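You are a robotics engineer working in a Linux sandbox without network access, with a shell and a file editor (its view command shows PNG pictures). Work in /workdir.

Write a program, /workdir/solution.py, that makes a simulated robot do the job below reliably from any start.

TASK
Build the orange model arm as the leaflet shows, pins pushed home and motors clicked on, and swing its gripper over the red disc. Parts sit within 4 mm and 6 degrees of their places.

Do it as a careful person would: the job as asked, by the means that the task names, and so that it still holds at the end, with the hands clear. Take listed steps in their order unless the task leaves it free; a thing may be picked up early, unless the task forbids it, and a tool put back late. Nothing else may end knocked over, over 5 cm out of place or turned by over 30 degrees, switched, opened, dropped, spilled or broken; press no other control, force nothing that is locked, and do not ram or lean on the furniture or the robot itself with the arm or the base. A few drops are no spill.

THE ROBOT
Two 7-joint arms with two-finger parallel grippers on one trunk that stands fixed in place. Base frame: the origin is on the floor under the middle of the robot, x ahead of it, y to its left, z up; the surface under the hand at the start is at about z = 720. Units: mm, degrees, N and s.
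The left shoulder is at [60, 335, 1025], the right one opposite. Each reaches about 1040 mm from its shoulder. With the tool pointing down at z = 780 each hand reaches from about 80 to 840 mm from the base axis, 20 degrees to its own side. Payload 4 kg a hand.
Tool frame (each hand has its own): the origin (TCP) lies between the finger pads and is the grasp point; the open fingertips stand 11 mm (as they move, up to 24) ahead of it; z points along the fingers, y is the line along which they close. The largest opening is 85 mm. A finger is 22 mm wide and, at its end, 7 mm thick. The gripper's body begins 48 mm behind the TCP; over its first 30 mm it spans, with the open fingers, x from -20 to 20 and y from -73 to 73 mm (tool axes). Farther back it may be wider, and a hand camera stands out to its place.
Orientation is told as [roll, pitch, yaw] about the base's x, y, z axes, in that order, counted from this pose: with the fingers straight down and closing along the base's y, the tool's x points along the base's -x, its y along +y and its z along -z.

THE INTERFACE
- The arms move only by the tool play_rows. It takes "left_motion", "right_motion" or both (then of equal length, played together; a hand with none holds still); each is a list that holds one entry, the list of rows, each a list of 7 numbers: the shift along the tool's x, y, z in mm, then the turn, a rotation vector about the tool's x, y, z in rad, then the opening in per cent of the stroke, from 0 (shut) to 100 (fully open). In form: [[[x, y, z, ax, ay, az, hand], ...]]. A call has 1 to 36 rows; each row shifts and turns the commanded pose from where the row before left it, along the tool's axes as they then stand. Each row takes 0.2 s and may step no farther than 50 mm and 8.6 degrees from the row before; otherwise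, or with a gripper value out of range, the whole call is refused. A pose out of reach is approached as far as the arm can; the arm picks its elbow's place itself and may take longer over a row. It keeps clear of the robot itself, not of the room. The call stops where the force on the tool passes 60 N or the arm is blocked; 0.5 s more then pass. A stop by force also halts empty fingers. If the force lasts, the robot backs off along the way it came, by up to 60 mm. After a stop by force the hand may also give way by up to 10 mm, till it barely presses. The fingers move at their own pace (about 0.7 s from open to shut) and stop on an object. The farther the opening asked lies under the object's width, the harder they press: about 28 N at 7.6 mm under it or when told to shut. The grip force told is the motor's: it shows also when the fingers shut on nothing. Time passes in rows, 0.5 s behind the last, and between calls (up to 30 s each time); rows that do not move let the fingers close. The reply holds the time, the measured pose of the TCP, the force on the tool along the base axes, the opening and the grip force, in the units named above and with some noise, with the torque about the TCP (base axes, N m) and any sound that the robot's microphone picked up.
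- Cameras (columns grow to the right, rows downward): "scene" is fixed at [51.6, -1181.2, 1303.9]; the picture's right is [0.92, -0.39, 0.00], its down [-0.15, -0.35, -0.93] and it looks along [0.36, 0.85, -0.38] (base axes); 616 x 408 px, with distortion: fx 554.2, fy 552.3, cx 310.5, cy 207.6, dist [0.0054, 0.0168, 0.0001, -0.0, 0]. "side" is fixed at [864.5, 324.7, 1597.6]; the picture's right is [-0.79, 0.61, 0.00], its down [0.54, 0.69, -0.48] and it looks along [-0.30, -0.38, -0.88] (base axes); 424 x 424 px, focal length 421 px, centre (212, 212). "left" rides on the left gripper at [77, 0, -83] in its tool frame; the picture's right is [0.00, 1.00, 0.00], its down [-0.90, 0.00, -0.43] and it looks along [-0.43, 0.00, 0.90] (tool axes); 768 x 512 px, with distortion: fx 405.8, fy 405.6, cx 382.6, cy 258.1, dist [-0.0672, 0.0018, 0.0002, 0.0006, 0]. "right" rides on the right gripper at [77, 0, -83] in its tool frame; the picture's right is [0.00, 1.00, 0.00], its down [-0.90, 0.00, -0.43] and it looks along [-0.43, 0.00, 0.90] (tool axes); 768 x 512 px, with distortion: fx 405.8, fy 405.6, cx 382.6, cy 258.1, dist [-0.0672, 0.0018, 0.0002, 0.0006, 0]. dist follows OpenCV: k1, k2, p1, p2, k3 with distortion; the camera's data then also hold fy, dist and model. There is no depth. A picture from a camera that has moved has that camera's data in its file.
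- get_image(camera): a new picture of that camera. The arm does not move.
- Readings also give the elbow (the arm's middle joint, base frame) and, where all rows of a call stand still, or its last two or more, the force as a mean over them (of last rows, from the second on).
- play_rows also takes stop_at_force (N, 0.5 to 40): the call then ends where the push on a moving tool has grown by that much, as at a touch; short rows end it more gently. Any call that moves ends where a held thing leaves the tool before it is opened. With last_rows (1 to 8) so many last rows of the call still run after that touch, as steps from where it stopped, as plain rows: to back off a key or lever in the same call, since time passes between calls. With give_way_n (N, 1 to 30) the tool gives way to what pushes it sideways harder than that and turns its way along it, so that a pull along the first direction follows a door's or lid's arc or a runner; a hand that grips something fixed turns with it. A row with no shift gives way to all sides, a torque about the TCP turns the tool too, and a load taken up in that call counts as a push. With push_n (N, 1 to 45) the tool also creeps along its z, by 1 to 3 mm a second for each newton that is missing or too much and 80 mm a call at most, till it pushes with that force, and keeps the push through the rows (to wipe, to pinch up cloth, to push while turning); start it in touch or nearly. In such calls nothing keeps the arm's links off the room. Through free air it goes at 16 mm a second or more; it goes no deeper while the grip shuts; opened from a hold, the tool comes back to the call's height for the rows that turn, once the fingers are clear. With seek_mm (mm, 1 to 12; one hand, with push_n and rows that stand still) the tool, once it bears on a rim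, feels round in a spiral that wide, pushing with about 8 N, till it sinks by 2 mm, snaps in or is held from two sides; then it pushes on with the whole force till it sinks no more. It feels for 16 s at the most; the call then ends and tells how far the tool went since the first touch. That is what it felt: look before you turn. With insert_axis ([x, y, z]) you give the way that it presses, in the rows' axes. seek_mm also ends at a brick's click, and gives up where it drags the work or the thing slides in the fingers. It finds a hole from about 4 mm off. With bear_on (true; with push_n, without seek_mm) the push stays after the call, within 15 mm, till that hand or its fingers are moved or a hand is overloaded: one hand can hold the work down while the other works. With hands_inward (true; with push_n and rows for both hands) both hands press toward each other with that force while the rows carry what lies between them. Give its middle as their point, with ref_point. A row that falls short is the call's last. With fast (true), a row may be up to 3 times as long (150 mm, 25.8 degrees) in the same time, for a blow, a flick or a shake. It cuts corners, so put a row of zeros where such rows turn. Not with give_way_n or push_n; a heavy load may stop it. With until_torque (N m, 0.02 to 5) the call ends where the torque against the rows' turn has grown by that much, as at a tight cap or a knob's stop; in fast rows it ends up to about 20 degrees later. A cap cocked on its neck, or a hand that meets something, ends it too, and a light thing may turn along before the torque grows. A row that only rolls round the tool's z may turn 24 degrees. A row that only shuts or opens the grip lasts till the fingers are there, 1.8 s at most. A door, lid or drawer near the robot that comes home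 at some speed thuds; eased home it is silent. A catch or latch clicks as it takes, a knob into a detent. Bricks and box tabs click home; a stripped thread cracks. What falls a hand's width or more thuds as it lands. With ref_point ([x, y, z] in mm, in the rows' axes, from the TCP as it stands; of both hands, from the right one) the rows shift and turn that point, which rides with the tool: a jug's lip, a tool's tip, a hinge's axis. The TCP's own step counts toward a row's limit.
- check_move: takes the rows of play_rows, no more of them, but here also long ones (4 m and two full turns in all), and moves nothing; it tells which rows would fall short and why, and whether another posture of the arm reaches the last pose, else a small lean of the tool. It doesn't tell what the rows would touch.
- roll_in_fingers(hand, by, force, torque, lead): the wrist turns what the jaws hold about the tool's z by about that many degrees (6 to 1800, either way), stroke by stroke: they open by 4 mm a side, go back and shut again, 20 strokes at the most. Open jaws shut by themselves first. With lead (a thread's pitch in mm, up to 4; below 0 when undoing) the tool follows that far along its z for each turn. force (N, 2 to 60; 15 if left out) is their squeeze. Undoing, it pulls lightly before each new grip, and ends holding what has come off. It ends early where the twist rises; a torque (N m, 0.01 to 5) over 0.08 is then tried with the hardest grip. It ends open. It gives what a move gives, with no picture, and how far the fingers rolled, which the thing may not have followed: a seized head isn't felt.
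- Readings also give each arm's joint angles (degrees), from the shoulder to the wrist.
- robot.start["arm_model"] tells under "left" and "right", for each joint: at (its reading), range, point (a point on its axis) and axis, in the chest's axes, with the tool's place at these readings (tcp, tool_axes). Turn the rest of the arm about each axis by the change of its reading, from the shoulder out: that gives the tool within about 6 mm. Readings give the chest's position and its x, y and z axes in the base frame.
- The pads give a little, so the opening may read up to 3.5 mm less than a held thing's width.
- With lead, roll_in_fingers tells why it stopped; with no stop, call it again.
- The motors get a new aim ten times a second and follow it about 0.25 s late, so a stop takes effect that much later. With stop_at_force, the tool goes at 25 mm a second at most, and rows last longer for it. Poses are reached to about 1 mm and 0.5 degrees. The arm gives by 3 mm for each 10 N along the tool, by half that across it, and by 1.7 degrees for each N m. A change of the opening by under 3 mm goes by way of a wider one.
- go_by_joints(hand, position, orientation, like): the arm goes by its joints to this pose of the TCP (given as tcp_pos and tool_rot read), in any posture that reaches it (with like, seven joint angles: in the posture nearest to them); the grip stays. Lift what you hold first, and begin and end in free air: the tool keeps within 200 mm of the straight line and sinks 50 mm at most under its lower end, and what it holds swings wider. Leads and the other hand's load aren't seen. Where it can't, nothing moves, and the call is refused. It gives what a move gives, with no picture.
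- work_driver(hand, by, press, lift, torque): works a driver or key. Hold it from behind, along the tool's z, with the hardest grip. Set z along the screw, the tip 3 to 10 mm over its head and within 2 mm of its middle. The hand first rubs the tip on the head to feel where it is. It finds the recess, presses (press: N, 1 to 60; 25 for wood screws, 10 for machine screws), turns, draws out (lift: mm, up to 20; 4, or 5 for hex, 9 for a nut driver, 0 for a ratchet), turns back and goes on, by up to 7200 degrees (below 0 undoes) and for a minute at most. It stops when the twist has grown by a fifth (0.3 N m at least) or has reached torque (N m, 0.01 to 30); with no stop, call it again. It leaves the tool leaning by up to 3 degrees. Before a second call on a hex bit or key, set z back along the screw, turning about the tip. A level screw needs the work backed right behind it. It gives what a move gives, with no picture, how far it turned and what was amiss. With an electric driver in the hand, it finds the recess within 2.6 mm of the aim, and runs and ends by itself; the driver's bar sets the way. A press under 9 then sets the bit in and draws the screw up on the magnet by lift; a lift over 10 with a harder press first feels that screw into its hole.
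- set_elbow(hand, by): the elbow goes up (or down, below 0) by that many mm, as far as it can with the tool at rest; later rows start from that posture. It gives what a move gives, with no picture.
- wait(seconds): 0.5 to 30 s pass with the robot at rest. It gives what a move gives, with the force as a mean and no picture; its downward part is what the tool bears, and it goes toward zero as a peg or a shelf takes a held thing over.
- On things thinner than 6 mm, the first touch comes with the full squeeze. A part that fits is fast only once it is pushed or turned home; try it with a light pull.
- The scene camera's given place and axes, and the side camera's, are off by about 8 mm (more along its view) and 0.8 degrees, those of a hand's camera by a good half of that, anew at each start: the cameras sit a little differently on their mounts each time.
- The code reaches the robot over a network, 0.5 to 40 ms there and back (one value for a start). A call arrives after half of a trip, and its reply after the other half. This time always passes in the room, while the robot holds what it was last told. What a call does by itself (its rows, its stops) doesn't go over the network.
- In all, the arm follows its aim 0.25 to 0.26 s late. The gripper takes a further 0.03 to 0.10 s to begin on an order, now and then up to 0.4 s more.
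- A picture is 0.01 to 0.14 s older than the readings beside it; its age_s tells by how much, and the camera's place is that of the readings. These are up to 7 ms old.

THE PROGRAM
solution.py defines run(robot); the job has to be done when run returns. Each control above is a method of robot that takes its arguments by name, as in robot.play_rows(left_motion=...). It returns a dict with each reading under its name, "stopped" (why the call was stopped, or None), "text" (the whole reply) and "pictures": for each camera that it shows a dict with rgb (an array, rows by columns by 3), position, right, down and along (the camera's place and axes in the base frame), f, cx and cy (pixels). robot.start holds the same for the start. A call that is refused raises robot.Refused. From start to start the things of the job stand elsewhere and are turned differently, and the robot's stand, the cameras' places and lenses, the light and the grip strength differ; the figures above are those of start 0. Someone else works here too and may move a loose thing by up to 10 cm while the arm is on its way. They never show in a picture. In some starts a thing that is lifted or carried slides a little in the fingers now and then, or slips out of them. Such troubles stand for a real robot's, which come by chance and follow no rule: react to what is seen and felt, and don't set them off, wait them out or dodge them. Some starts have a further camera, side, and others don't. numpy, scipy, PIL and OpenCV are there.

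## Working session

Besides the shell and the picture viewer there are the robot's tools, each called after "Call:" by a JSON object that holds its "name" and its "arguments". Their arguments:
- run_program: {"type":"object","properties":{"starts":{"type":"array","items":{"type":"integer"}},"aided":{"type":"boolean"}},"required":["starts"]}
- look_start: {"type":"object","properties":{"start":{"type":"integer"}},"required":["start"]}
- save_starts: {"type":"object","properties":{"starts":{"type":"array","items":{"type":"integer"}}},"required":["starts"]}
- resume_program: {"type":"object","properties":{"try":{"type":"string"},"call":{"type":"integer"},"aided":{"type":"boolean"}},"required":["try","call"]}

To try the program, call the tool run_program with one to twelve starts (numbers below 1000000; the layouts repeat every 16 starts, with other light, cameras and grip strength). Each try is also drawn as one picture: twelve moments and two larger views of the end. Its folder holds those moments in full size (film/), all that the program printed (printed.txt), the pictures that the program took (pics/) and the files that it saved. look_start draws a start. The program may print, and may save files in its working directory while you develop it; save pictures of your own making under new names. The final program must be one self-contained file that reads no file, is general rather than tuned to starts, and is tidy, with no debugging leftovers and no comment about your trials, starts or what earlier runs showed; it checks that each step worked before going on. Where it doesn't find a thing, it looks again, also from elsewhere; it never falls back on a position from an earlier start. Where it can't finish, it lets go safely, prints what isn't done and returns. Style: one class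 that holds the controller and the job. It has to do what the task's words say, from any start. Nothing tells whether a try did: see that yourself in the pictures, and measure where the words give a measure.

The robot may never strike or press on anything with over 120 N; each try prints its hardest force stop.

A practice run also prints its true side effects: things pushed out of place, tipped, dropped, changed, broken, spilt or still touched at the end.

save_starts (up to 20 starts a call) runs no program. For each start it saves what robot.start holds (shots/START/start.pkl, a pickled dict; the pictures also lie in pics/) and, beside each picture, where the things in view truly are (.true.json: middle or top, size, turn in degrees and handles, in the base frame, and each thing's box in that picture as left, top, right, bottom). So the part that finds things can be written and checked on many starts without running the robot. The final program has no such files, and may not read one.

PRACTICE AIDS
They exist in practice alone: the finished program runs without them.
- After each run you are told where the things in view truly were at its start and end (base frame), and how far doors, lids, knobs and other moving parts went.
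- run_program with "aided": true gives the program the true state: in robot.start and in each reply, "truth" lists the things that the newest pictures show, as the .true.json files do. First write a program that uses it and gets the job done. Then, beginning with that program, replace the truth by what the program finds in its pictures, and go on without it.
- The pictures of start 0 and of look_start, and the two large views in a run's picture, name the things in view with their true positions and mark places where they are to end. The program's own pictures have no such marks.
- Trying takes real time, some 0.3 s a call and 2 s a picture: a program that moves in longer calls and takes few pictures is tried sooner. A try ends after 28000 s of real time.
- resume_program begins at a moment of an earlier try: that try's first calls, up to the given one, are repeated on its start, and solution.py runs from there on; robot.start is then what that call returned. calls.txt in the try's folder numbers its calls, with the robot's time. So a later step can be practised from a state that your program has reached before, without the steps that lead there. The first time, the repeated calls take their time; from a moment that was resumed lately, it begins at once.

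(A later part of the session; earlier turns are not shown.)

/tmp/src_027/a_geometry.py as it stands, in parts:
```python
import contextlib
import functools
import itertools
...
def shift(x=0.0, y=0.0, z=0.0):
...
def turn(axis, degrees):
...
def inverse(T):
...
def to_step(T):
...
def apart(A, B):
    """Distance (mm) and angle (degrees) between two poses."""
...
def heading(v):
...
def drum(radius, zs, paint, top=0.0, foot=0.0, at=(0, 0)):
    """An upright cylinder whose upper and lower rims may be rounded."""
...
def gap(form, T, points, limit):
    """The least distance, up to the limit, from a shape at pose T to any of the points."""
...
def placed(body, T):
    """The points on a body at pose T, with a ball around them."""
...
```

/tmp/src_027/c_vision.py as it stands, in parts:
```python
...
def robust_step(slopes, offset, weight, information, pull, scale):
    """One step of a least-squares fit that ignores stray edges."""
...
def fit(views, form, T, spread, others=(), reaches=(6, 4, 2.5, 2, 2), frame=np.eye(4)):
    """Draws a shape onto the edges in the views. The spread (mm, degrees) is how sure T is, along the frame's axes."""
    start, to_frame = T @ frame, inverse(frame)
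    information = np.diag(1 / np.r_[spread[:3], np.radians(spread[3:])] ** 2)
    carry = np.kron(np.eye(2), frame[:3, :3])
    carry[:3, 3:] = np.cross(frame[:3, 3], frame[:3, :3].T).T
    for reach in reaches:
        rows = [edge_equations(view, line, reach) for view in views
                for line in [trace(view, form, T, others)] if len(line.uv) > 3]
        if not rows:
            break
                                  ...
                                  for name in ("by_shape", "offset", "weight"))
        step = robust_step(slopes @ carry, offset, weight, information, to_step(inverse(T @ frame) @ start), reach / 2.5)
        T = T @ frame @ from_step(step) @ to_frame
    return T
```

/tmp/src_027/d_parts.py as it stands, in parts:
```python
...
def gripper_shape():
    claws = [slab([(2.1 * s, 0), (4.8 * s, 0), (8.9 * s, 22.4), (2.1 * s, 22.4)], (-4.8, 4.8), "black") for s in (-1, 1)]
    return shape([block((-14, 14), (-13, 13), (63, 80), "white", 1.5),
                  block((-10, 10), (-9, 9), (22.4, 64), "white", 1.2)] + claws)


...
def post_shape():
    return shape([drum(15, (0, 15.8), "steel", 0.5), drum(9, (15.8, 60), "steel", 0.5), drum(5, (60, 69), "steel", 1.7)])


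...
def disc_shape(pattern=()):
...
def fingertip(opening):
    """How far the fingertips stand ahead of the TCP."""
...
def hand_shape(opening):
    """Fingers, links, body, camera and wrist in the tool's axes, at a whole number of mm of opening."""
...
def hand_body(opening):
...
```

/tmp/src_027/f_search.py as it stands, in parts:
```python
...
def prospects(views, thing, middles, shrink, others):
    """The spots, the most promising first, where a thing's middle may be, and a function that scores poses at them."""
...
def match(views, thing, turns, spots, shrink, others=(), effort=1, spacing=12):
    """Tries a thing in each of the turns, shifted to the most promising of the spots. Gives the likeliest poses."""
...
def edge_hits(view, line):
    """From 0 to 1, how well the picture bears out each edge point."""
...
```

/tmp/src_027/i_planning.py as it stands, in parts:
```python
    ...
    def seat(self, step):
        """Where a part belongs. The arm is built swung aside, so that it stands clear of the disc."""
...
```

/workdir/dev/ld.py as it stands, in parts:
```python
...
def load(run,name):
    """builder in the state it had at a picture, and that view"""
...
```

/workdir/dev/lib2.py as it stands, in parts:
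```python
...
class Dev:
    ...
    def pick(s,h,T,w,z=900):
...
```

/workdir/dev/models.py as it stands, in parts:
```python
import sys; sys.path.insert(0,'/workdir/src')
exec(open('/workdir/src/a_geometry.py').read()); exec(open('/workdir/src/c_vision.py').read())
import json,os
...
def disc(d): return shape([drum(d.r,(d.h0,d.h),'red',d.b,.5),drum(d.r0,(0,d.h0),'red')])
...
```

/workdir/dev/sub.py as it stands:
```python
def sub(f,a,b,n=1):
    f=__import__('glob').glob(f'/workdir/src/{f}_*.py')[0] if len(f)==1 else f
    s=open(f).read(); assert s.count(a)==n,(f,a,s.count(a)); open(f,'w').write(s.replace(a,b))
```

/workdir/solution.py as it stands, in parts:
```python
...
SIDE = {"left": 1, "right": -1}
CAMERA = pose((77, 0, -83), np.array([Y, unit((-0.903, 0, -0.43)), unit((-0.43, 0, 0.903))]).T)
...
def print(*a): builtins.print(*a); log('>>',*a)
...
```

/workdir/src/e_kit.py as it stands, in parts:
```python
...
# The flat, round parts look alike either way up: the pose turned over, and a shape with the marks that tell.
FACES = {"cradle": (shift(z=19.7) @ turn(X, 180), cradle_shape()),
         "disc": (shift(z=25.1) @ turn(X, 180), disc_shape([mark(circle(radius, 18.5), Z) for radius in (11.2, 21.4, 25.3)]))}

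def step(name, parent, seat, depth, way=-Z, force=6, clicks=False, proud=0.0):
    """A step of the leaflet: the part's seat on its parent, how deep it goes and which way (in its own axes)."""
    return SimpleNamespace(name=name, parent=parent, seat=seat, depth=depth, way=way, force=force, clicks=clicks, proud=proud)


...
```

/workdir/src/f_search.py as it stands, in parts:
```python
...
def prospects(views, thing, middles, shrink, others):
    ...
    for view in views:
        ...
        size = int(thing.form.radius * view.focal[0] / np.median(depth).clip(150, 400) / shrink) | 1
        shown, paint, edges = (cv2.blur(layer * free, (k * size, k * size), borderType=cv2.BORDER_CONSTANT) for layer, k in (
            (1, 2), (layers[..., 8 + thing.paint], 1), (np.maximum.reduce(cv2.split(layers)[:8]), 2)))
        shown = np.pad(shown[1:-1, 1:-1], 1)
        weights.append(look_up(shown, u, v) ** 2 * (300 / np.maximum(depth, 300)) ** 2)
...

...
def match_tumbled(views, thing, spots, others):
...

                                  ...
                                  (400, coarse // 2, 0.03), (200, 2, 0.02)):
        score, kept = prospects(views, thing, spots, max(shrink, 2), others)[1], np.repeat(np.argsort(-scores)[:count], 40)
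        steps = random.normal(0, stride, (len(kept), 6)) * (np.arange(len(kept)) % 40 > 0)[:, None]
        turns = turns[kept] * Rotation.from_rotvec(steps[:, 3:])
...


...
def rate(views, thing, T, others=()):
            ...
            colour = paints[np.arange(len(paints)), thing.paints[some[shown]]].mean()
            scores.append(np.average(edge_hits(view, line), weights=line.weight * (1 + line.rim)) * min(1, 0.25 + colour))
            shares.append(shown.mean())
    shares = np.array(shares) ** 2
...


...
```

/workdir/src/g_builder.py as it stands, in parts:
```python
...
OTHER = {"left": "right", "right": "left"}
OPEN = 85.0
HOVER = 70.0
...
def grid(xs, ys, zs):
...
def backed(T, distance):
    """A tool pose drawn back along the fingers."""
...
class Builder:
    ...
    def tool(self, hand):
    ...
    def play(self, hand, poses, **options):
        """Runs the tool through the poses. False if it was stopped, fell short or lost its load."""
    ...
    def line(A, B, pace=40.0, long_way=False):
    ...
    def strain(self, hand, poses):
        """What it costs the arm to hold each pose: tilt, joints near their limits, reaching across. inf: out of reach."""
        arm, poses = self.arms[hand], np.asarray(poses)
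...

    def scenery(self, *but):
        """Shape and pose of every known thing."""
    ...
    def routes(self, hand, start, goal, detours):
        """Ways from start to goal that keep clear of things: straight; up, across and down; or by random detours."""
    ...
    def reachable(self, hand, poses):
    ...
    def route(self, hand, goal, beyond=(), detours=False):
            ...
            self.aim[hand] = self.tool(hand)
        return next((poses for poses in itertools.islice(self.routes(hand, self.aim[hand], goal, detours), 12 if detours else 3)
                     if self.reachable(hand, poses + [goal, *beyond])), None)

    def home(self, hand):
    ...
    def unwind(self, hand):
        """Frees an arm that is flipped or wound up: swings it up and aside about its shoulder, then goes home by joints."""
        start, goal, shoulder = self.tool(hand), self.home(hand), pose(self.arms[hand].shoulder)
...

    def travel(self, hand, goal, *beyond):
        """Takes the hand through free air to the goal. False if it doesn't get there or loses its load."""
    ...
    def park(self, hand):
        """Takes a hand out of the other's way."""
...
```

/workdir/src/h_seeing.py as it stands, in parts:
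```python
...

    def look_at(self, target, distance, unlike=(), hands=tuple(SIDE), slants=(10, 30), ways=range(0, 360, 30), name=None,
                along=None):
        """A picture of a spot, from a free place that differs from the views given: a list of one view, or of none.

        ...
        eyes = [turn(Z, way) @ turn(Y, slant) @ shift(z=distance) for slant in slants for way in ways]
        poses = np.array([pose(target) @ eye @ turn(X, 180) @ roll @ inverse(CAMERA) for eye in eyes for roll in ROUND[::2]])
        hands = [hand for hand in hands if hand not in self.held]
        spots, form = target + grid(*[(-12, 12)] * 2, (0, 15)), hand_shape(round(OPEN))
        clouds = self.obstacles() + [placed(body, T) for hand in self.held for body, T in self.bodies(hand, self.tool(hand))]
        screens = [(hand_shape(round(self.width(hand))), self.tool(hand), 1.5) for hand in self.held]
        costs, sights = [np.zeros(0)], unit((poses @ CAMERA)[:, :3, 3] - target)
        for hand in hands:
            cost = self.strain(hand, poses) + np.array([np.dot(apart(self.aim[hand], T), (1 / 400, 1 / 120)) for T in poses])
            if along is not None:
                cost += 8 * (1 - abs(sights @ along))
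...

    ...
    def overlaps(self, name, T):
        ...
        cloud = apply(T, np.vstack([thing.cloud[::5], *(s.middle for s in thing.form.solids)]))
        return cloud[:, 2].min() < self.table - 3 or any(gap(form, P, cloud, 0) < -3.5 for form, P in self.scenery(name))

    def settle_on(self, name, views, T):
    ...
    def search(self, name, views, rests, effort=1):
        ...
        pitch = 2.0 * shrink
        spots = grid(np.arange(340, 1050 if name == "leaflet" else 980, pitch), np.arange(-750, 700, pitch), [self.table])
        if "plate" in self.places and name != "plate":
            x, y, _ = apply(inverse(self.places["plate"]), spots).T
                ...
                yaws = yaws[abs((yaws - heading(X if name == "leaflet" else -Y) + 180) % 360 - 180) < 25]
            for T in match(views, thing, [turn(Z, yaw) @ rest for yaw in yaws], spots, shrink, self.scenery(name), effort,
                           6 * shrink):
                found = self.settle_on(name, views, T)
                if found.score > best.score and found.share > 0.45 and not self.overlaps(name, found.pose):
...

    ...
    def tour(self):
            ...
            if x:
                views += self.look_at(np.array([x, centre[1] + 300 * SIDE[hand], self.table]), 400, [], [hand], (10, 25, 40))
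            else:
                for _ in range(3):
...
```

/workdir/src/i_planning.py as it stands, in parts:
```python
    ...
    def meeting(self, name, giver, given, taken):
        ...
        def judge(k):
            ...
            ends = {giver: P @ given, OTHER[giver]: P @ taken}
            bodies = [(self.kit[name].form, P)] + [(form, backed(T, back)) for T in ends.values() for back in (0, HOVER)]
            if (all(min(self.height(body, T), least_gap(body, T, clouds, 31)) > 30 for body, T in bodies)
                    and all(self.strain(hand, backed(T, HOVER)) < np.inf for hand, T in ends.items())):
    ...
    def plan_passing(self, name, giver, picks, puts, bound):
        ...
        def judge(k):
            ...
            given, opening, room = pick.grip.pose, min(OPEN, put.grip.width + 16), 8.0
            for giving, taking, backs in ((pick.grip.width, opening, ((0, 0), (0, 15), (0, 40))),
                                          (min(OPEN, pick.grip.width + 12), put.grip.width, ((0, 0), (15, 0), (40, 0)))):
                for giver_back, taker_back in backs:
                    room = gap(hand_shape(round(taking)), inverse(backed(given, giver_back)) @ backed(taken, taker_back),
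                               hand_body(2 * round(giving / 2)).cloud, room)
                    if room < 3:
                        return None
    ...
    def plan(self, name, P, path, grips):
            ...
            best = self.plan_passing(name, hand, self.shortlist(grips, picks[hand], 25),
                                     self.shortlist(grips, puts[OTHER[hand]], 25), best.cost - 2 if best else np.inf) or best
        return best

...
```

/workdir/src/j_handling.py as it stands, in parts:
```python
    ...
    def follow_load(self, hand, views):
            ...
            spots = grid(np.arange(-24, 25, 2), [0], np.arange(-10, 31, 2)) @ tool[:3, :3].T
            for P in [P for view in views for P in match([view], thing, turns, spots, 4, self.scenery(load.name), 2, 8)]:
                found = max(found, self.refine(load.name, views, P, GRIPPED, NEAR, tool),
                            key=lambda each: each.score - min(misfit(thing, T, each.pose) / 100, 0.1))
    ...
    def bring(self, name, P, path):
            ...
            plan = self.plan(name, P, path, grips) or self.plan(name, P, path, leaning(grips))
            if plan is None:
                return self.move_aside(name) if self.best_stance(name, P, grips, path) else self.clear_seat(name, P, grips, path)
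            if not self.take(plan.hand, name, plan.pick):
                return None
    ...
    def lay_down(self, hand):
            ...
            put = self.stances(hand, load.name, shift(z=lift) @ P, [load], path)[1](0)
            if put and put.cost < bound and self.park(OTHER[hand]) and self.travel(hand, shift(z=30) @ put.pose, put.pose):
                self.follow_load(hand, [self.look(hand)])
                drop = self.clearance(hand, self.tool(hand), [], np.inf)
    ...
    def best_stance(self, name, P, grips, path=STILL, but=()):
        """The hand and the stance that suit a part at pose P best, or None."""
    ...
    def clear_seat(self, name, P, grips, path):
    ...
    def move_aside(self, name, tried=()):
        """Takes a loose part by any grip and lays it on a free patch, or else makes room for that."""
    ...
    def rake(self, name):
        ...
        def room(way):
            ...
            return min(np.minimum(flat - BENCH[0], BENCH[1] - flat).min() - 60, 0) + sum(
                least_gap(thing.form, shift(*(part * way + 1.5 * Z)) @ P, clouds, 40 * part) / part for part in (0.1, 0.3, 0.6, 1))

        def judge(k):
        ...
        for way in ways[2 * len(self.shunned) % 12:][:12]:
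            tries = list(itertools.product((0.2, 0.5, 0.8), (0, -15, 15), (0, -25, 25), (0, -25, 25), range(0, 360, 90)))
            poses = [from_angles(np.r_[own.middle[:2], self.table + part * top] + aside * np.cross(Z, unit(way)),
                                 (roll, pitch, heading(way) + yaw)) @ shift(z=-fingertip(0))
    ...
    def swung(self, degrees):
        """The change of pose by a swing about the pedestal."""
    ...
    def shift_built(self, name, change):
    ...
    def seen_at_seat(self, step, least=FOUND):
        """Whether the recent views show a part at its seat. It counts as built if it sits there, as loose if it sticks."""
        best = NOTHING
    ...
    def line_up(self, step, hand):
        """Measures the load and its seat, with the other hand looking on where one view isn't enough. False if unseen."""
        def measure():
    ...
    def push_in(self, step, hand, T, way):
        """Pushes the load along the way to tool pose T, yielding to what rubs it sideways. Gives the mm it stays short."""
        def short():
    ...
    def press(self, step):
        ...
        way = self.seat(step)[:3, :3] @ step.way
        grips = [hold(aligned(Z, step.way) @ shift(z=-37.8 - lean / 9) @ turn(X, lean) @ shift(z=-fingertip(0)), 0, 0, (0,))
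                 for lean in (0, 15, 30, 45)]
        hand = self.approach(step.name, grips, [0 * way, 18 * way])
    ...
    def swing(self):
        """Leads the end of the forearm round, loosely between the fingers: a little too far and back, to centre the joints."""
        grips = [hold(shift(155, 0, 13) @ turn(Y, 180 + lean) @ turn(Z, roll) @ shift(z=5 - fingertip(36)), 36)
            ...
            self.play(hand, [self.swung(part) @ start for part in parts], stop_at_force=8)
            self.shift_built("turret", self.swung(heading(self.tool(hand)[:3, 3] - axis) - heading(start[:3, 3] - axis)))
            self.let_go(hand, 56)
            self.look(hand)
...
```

```bash
cd /workdir; rm -rf /tmp/src_028; cp -r src /tmp/src_028; cat > /tmp/wrap.py <<'E'
def rep(f,a,b):
    p='/workdir/src/'+f; s=open(p).read(); assert s.count(a)==1,(f,a,s.count(a)); open(p,'w').write(s.replace(a,b))
rep('c_vision.py','''        step = robust_step(slopes @ carry, offset, weight, information, to_step(inverse(T @ frame) @ start), reach / 2.5)
''','''        pull = to_step(inverse(T @ frame) @ start)
        step = robust_step(slopes @ carry, offset, weight, information, pull, reach / 2.5)
''')
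rep('d_parts.py','''(-4.8, 4.8), "black") for s in (-1, 1)]''','''(-4.8, 4.8), "black")
             for s in (-1, 1)]''')
rep('d_parts.py','''drum(9, (15.8, 60), "steel", 0.5), drum(5''','''drum(9, (15.8, 60), "steel", 0.5),
                  drum(5''')
rep('e_kit.py','''turn(X, 180), disc_shape([mark''','''turn(X, 180),
                  disc_shape([mark''')
rep('e_kit.py','''force=force, clicks=clicks, proud=proud)''','''force=force, clicks=clicks,
                           proud=proud)''')
rep('f_search.py','''        shown, paint, edges = (cv2.blur(layer * free, (k * size, k * size), borderType=cv2.BORDER_CONSTANT) for layer, k in (
            (1, 2), (layers[..., 8 + thing.paint], 1), (np.maximum.reduce(cv2.split(layers)[:8]), 2)))
''','''        sources = (1, 2), (layers[..., 8 + thing.paint], 1), (np.maximum.reduce(cv2.split(layers)[:8]), 2)
        shown, paint, edges = (cv2.blur(layer * free, (k * size, k * size), borderType=cv2.BORDER_CONSTANT)
                               for layer, k in sources)
''')
rep('f_search.py','''        score, kept = prospects(views, thing, spots, max(shrink, 2), others)[1], np.repeat(np.argsort(-scores)[:count], 40)
''','''        score = prospects(views, thing, spots, max(shrink, 2), others)[1]
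        kept = np.repeat(np.argsort(-scores)[:count], 40)
''')
rep('f_search.py','''            scores.append(np.average(edge_hits(view, line), weights=line.weight * (1 + line.rim)) * min(1, 0.25 + colour))
''','''            edges = np.average(edge_hits(view, line), weights=line.weight * (1 + line.rim))
            scores.append(edges * min(1, 0.25 + colour))
''')
rep('g_builder.py','''"""What it costs the arm to hold each pose: tilt, joints near their limits, reaching across. inf: out of reach."""''',
 '''"""The cost of holding each pose: tilt, joints near their limits, reaching across; inf if out of reach."""''')
rep('g_builder.py','''        return next((poses for poses in itertools.islice(self.routes(hand, self.aim[hand], goal, detours), 12 if detours else 3)
                     if self.reachable(hand, poses + [goal, *beyond])), None)
''','''        routes = itertools.islice(self.routes(hand, self.aim[hand], goal, detours), 12 if detours else 3)
        return next((poses for poses in routes if self.reachable(hand, poses + [goal, *beyond])), None)
''')
rep('g_builder.py','''"""Frees an arm that is flipped or wound up: swings it up and aside about its shoulder, then goes home by joints."""''',
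 '''"""Frees a flipped or wound-up arm: swings it up and aside about its shoulder, then goes home by joints."""''')
rep('h_seeing.py','''ways=range(0, 360, 30), name=None,
                along=None):''','''ways=range(0, 360, 30),
                name=None, along=None):''')
rep('h_seeing.py','''@ roll @ inverse(CAMERA) for eye in eyes''','''@ roll @ inverse(CAMERA)
                          for eye in eyes''')
rep('h_seeing.py','''[placed(body, T) for hand in self.held for body, T in''','''[placed(body, T) for hand in self.held
                                     for body, T in''')
rep('h_seeing.py','''            cost = self.strain(hand, poses) + np.array([np.dot(apart(self.aim[hand], T), (1 / 400, 1 / 120)) for T in poses])
''','''            cost = self.strain(hand, poses) + [np.dot(apart(self.aim[hand], T), (1 / 400, 1 / 120)) for T in poses]
''')
rep('h_seeing.py','''        return cloud[:, 2].min() < self.table - 3 or any(gap(form, P, cloud, 0) < -3.5 for form, P in self.scenery(name))
''','''        return (cloud[:, 2].min() < self.table - 3
                or any(gap(form, P, cloud, 0) < -3.5 for form, P in self.scenery(name)))
''')
rep('h_seeing.py','''        spots = grid(np.arange(340, 1050 if name == "leaflet" else 980, pitch), np.arange(-750, 700, pitch), [self.table])
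''','''        farthest = 1050 if name == "leaflet" else 980
        spots = grid(np.arange(340, farthest, pitch), np.arange(-750, 700, pitch), [self.table])
''')
rep('h_seeing.py','''            for T in match(views, thing, [turn(Z, yaw) @ rest for yaw in yaws], spots, shrink, self.scenery(name), effort,
                           6 * shrink):
''','''            turns = [turn(Z, yaw) @ rest for yaw in yaws]
            for T in match(views, thing, turns, spots, shrink, self.scenery(name), effort, 6 * shrink):
''')
rep('h_seeing.py','''                views += self.look_at(np.array([x, centre[1] + 300 * SIDE[hand], self.table]), 400, [], [hand], (10, 25, 40))
''','''                spot = np.array([x, centre[1] + 300 * SIDE[hand], self.table])
                views += self.look_at(spot, 400, [], [hand], (10, 25, 40))
''')
rep('i_planning.py','''backed(T, back)) for T in ends.values() for back in (0, HOVER)]''','''backed(T, back))
                                                   for T in ends.values() for back in (0, HOVER)]''')
rep('i_planning.py','''            for giving, taking, backs in ((pick.grip.width, opening, ((0, 0), (0, 15), (0, 40))),
                                          (min(OPEN, pick.grip.width + 12), put.grip.width, ((0, 0), (15, 0), (40, 0)))):
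                for giver_back, taker_back in backs:
                    room = gap(hand_shape(round(taking)), inverse(backed(given, giver_back)) @ backed(taken, taker_back),
                               hand_body(2 * round(giving / 2)).cloud, room)
''','''            coming = pick.grip.width, opening, ((0, 0), (0, 15), (0, 40))
            going = min(OPEN, pick.grip.width + 12), put.grip.width, ((0, 0), (15, 0), (40, 0))
            for giving, taking, backs in (coming, going):
                for giver_back, taker_back in backs:
                    T = inverse(backed(given, giver_back)) @ backed(taken, taker_back)
                    room = gap(hand_shape(round(taking)), T, hand_body(2 * round(giving / 2)).cloud, room)
''')
rep('i_planning.py','''puts[OTHER[hand]], 25), best.cost - 2''','''puts[OTHER[hand]], 25),
                                     best.cost - 2''')
rep('j_handling.py','''            for P in [P for view in views for P in match([view], thing, turns, spots, 4, self.scenery(load.name), 2, 8)]:
''','''            others = self.scenery(load.name)
            for P in [P for view in views for P in match([view], thing, turns, spots, 4, others, 2, 8)]:
''')
rep('j_handling.py','''            if plan is None:
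                return self.move_aside(name) if self.best_stance(name, P, grips, path) else self.clear_seat(name, P, grips, path)
''','''            if plan is None and self.best_stance(name, P, grips, path):
                return self.move_aside(name)
            if plan is None:
                return self.clear_seat(name, P, grips, path)
''')
rep('j_handling.py','''            if put and put.cost < bound and self.park(OTHER[hand]) and self.travel(hand, shift(z=30) @ put.pose, put.pose):
''','''            if (put and put.cost < bound and self.park(OTHER[hand])
                    and self.travel(hand, shift(z=30) @ put.pose, put.pose)):
''')
rep('j_handling.py','''40 * part) / part for part in''','''40 * part) / part
                for part in''')
rep('j_handling.py','''(0, -25, 25), (0, -25, 25), range(0, 360, 90)))''','''(0, -25, 25), (0, -25, 25),
                                           range(0, 360, 90)))''')
rep('j_handling.py','''"""Whether the recent views show a part at its seat. It counts as built if it sits there, as loose if it sticks."""''',
 '''"""Whether the recent views show a part at its seat: built if it sits there, loose if it is stuck on its way."""'''.replace("if it is stuck on its way","if it sticks"))
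rep('j_handling.py','''"""Measures the load and its seat, with the other hand looking on where one view isn't enough. False if unseen."""''',
 '''"""Measures the load and its seat, with the other hand looking on if need be. False if either is unseen."""''')
rep('j_handling.py','''"""Pushes the load along the way to tool pose T, yielding to what rubs it sideways. Gives the mm it stays short."""''',
 '''"""Pushes the load along the way to tool pose T, yielding sideways. Gives the mm by which it stays short."""''')
rep('j_handling.py','''shift(z=-fingertip(0)), 0, 0, (0,))
                 for lean in (0, 15, 30, 45)]''','''shift(z=-fingertip(0)),
                      0, 0, (0,)) for lean in (0, 15, 30, 45)]''')
rep('j_handling.py','''"""Leads the end of the forearm round, loosely between the fingers: a little too far and back, to centre the joints."""''',
 '''"""Leads the forearm round between loose fingers: a little too far and back, to centre the joints' play."""''')
rep('j_handling.py','''            self.shift_built("turret", self.swung(heading(self.tool(hand)[:3, 3] - axis) - heading(start[:3, 3] - axis)))
''','''            gone = heading(self.tool(hand)[:3, 3] - axis) - heading(start[:3, 3] - axis)
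            self.shift_built("turret", self.swung(gone))
''')
rep('a_geometry.py','''import contextlib
import functools''','''"""Builds the orange model arm as its leaflet shows, and swings its gripper over the red disc.

Every part has a small solid model, which is fitted to the edges in the hand cameras' pictures. Each part is lined up
with its seat by eye, pushed in by feel and looked at again before the next one is taken.
"""
import contextlib
import functools''')
E
python3 /tmp/wrap.py; printf '\n\ndef run(robot):\n    Builder(robot).run()\n' > src/z_run.py
cat > dev/final.sh <<'E'
#!/bin/bash
cd /workdir; cat src/[a-k]_*.py src/z_run.py > solution.py; python3 -m py_compile solution.py; rm -rf __pycache__
E
bash dev/final.sh; awk 'length>120{print FILENAME":"FNR": "$0}' solution.py; wc solution.py
python3 - <<'E'
import ast,re,builtins
src=open('/workdir/solution.py').read(); t=ast.parse(src)
names=[n.name for n in ast.walk(t) if isinstance(n,(ast.FunctionDef,ast.ClassDef))]+[e.id for n in t.body if isinstance(n,ast.Assign) for x in n.targets for e in ast.walk(x) if isinstance(e,ast.Name)]
print('unused:',[n for n in names if len(re.findall(r'\b'+n+r'\b',src))<2])
E
grep -n "#" solution.py | grep -v "# ---"; grep -n "print(" solution.py
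```

```text
  2246  14331 118791 solution.py
unused: ['__init__']
617:            for bite in bites:  # The least bites hold only aslant, with a corner of the pads.
684:# The flat, round parts look alike either way up: the pose turned over, and a shape with the marks that tell.
970:JOINT_PLAY = 3.6  # degrees by which the forearm swings before the turret goes along
973:GLARING, SEEN, FOUND, SURE = 0.25, 0.4, 0.5, 0.65  # how well the pictures bear out a pose
974:BENCH = np.array([(-340, -240), (500, 300)])  # corners of this workplace in the plate's axes
976:# How sure a pose is before a fit: mm along and degrees about three axes.
984:# How far from a thing's outline each step of a fit looks for edges (pixels).
988:STILL = (np.zeros(3),)  # the path of a hand that stays where it is
1731:        if found.share < 0.3:  # The fingers hide it.
1969:                else:  # Its seat tells its height better than a picture does.
2055:        if step.proud:  # A pin that comes too high lifts the outer part of the joint and runs into the inner one.
2067:            if hand in self.held and self.misses[step.name] == 5:  # Begin afresh with this part.
1069:                print(f"The {name} slipped out of the fingers.")
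2234:            print("The arm is built, and its gripper hangs over the disc.")
2236:            print(f"Stopped: {reason}.")
2237:            print("Not done:", *(f"the {step.name};" for step in self.open_steps()), "the swing over the disc.")
```

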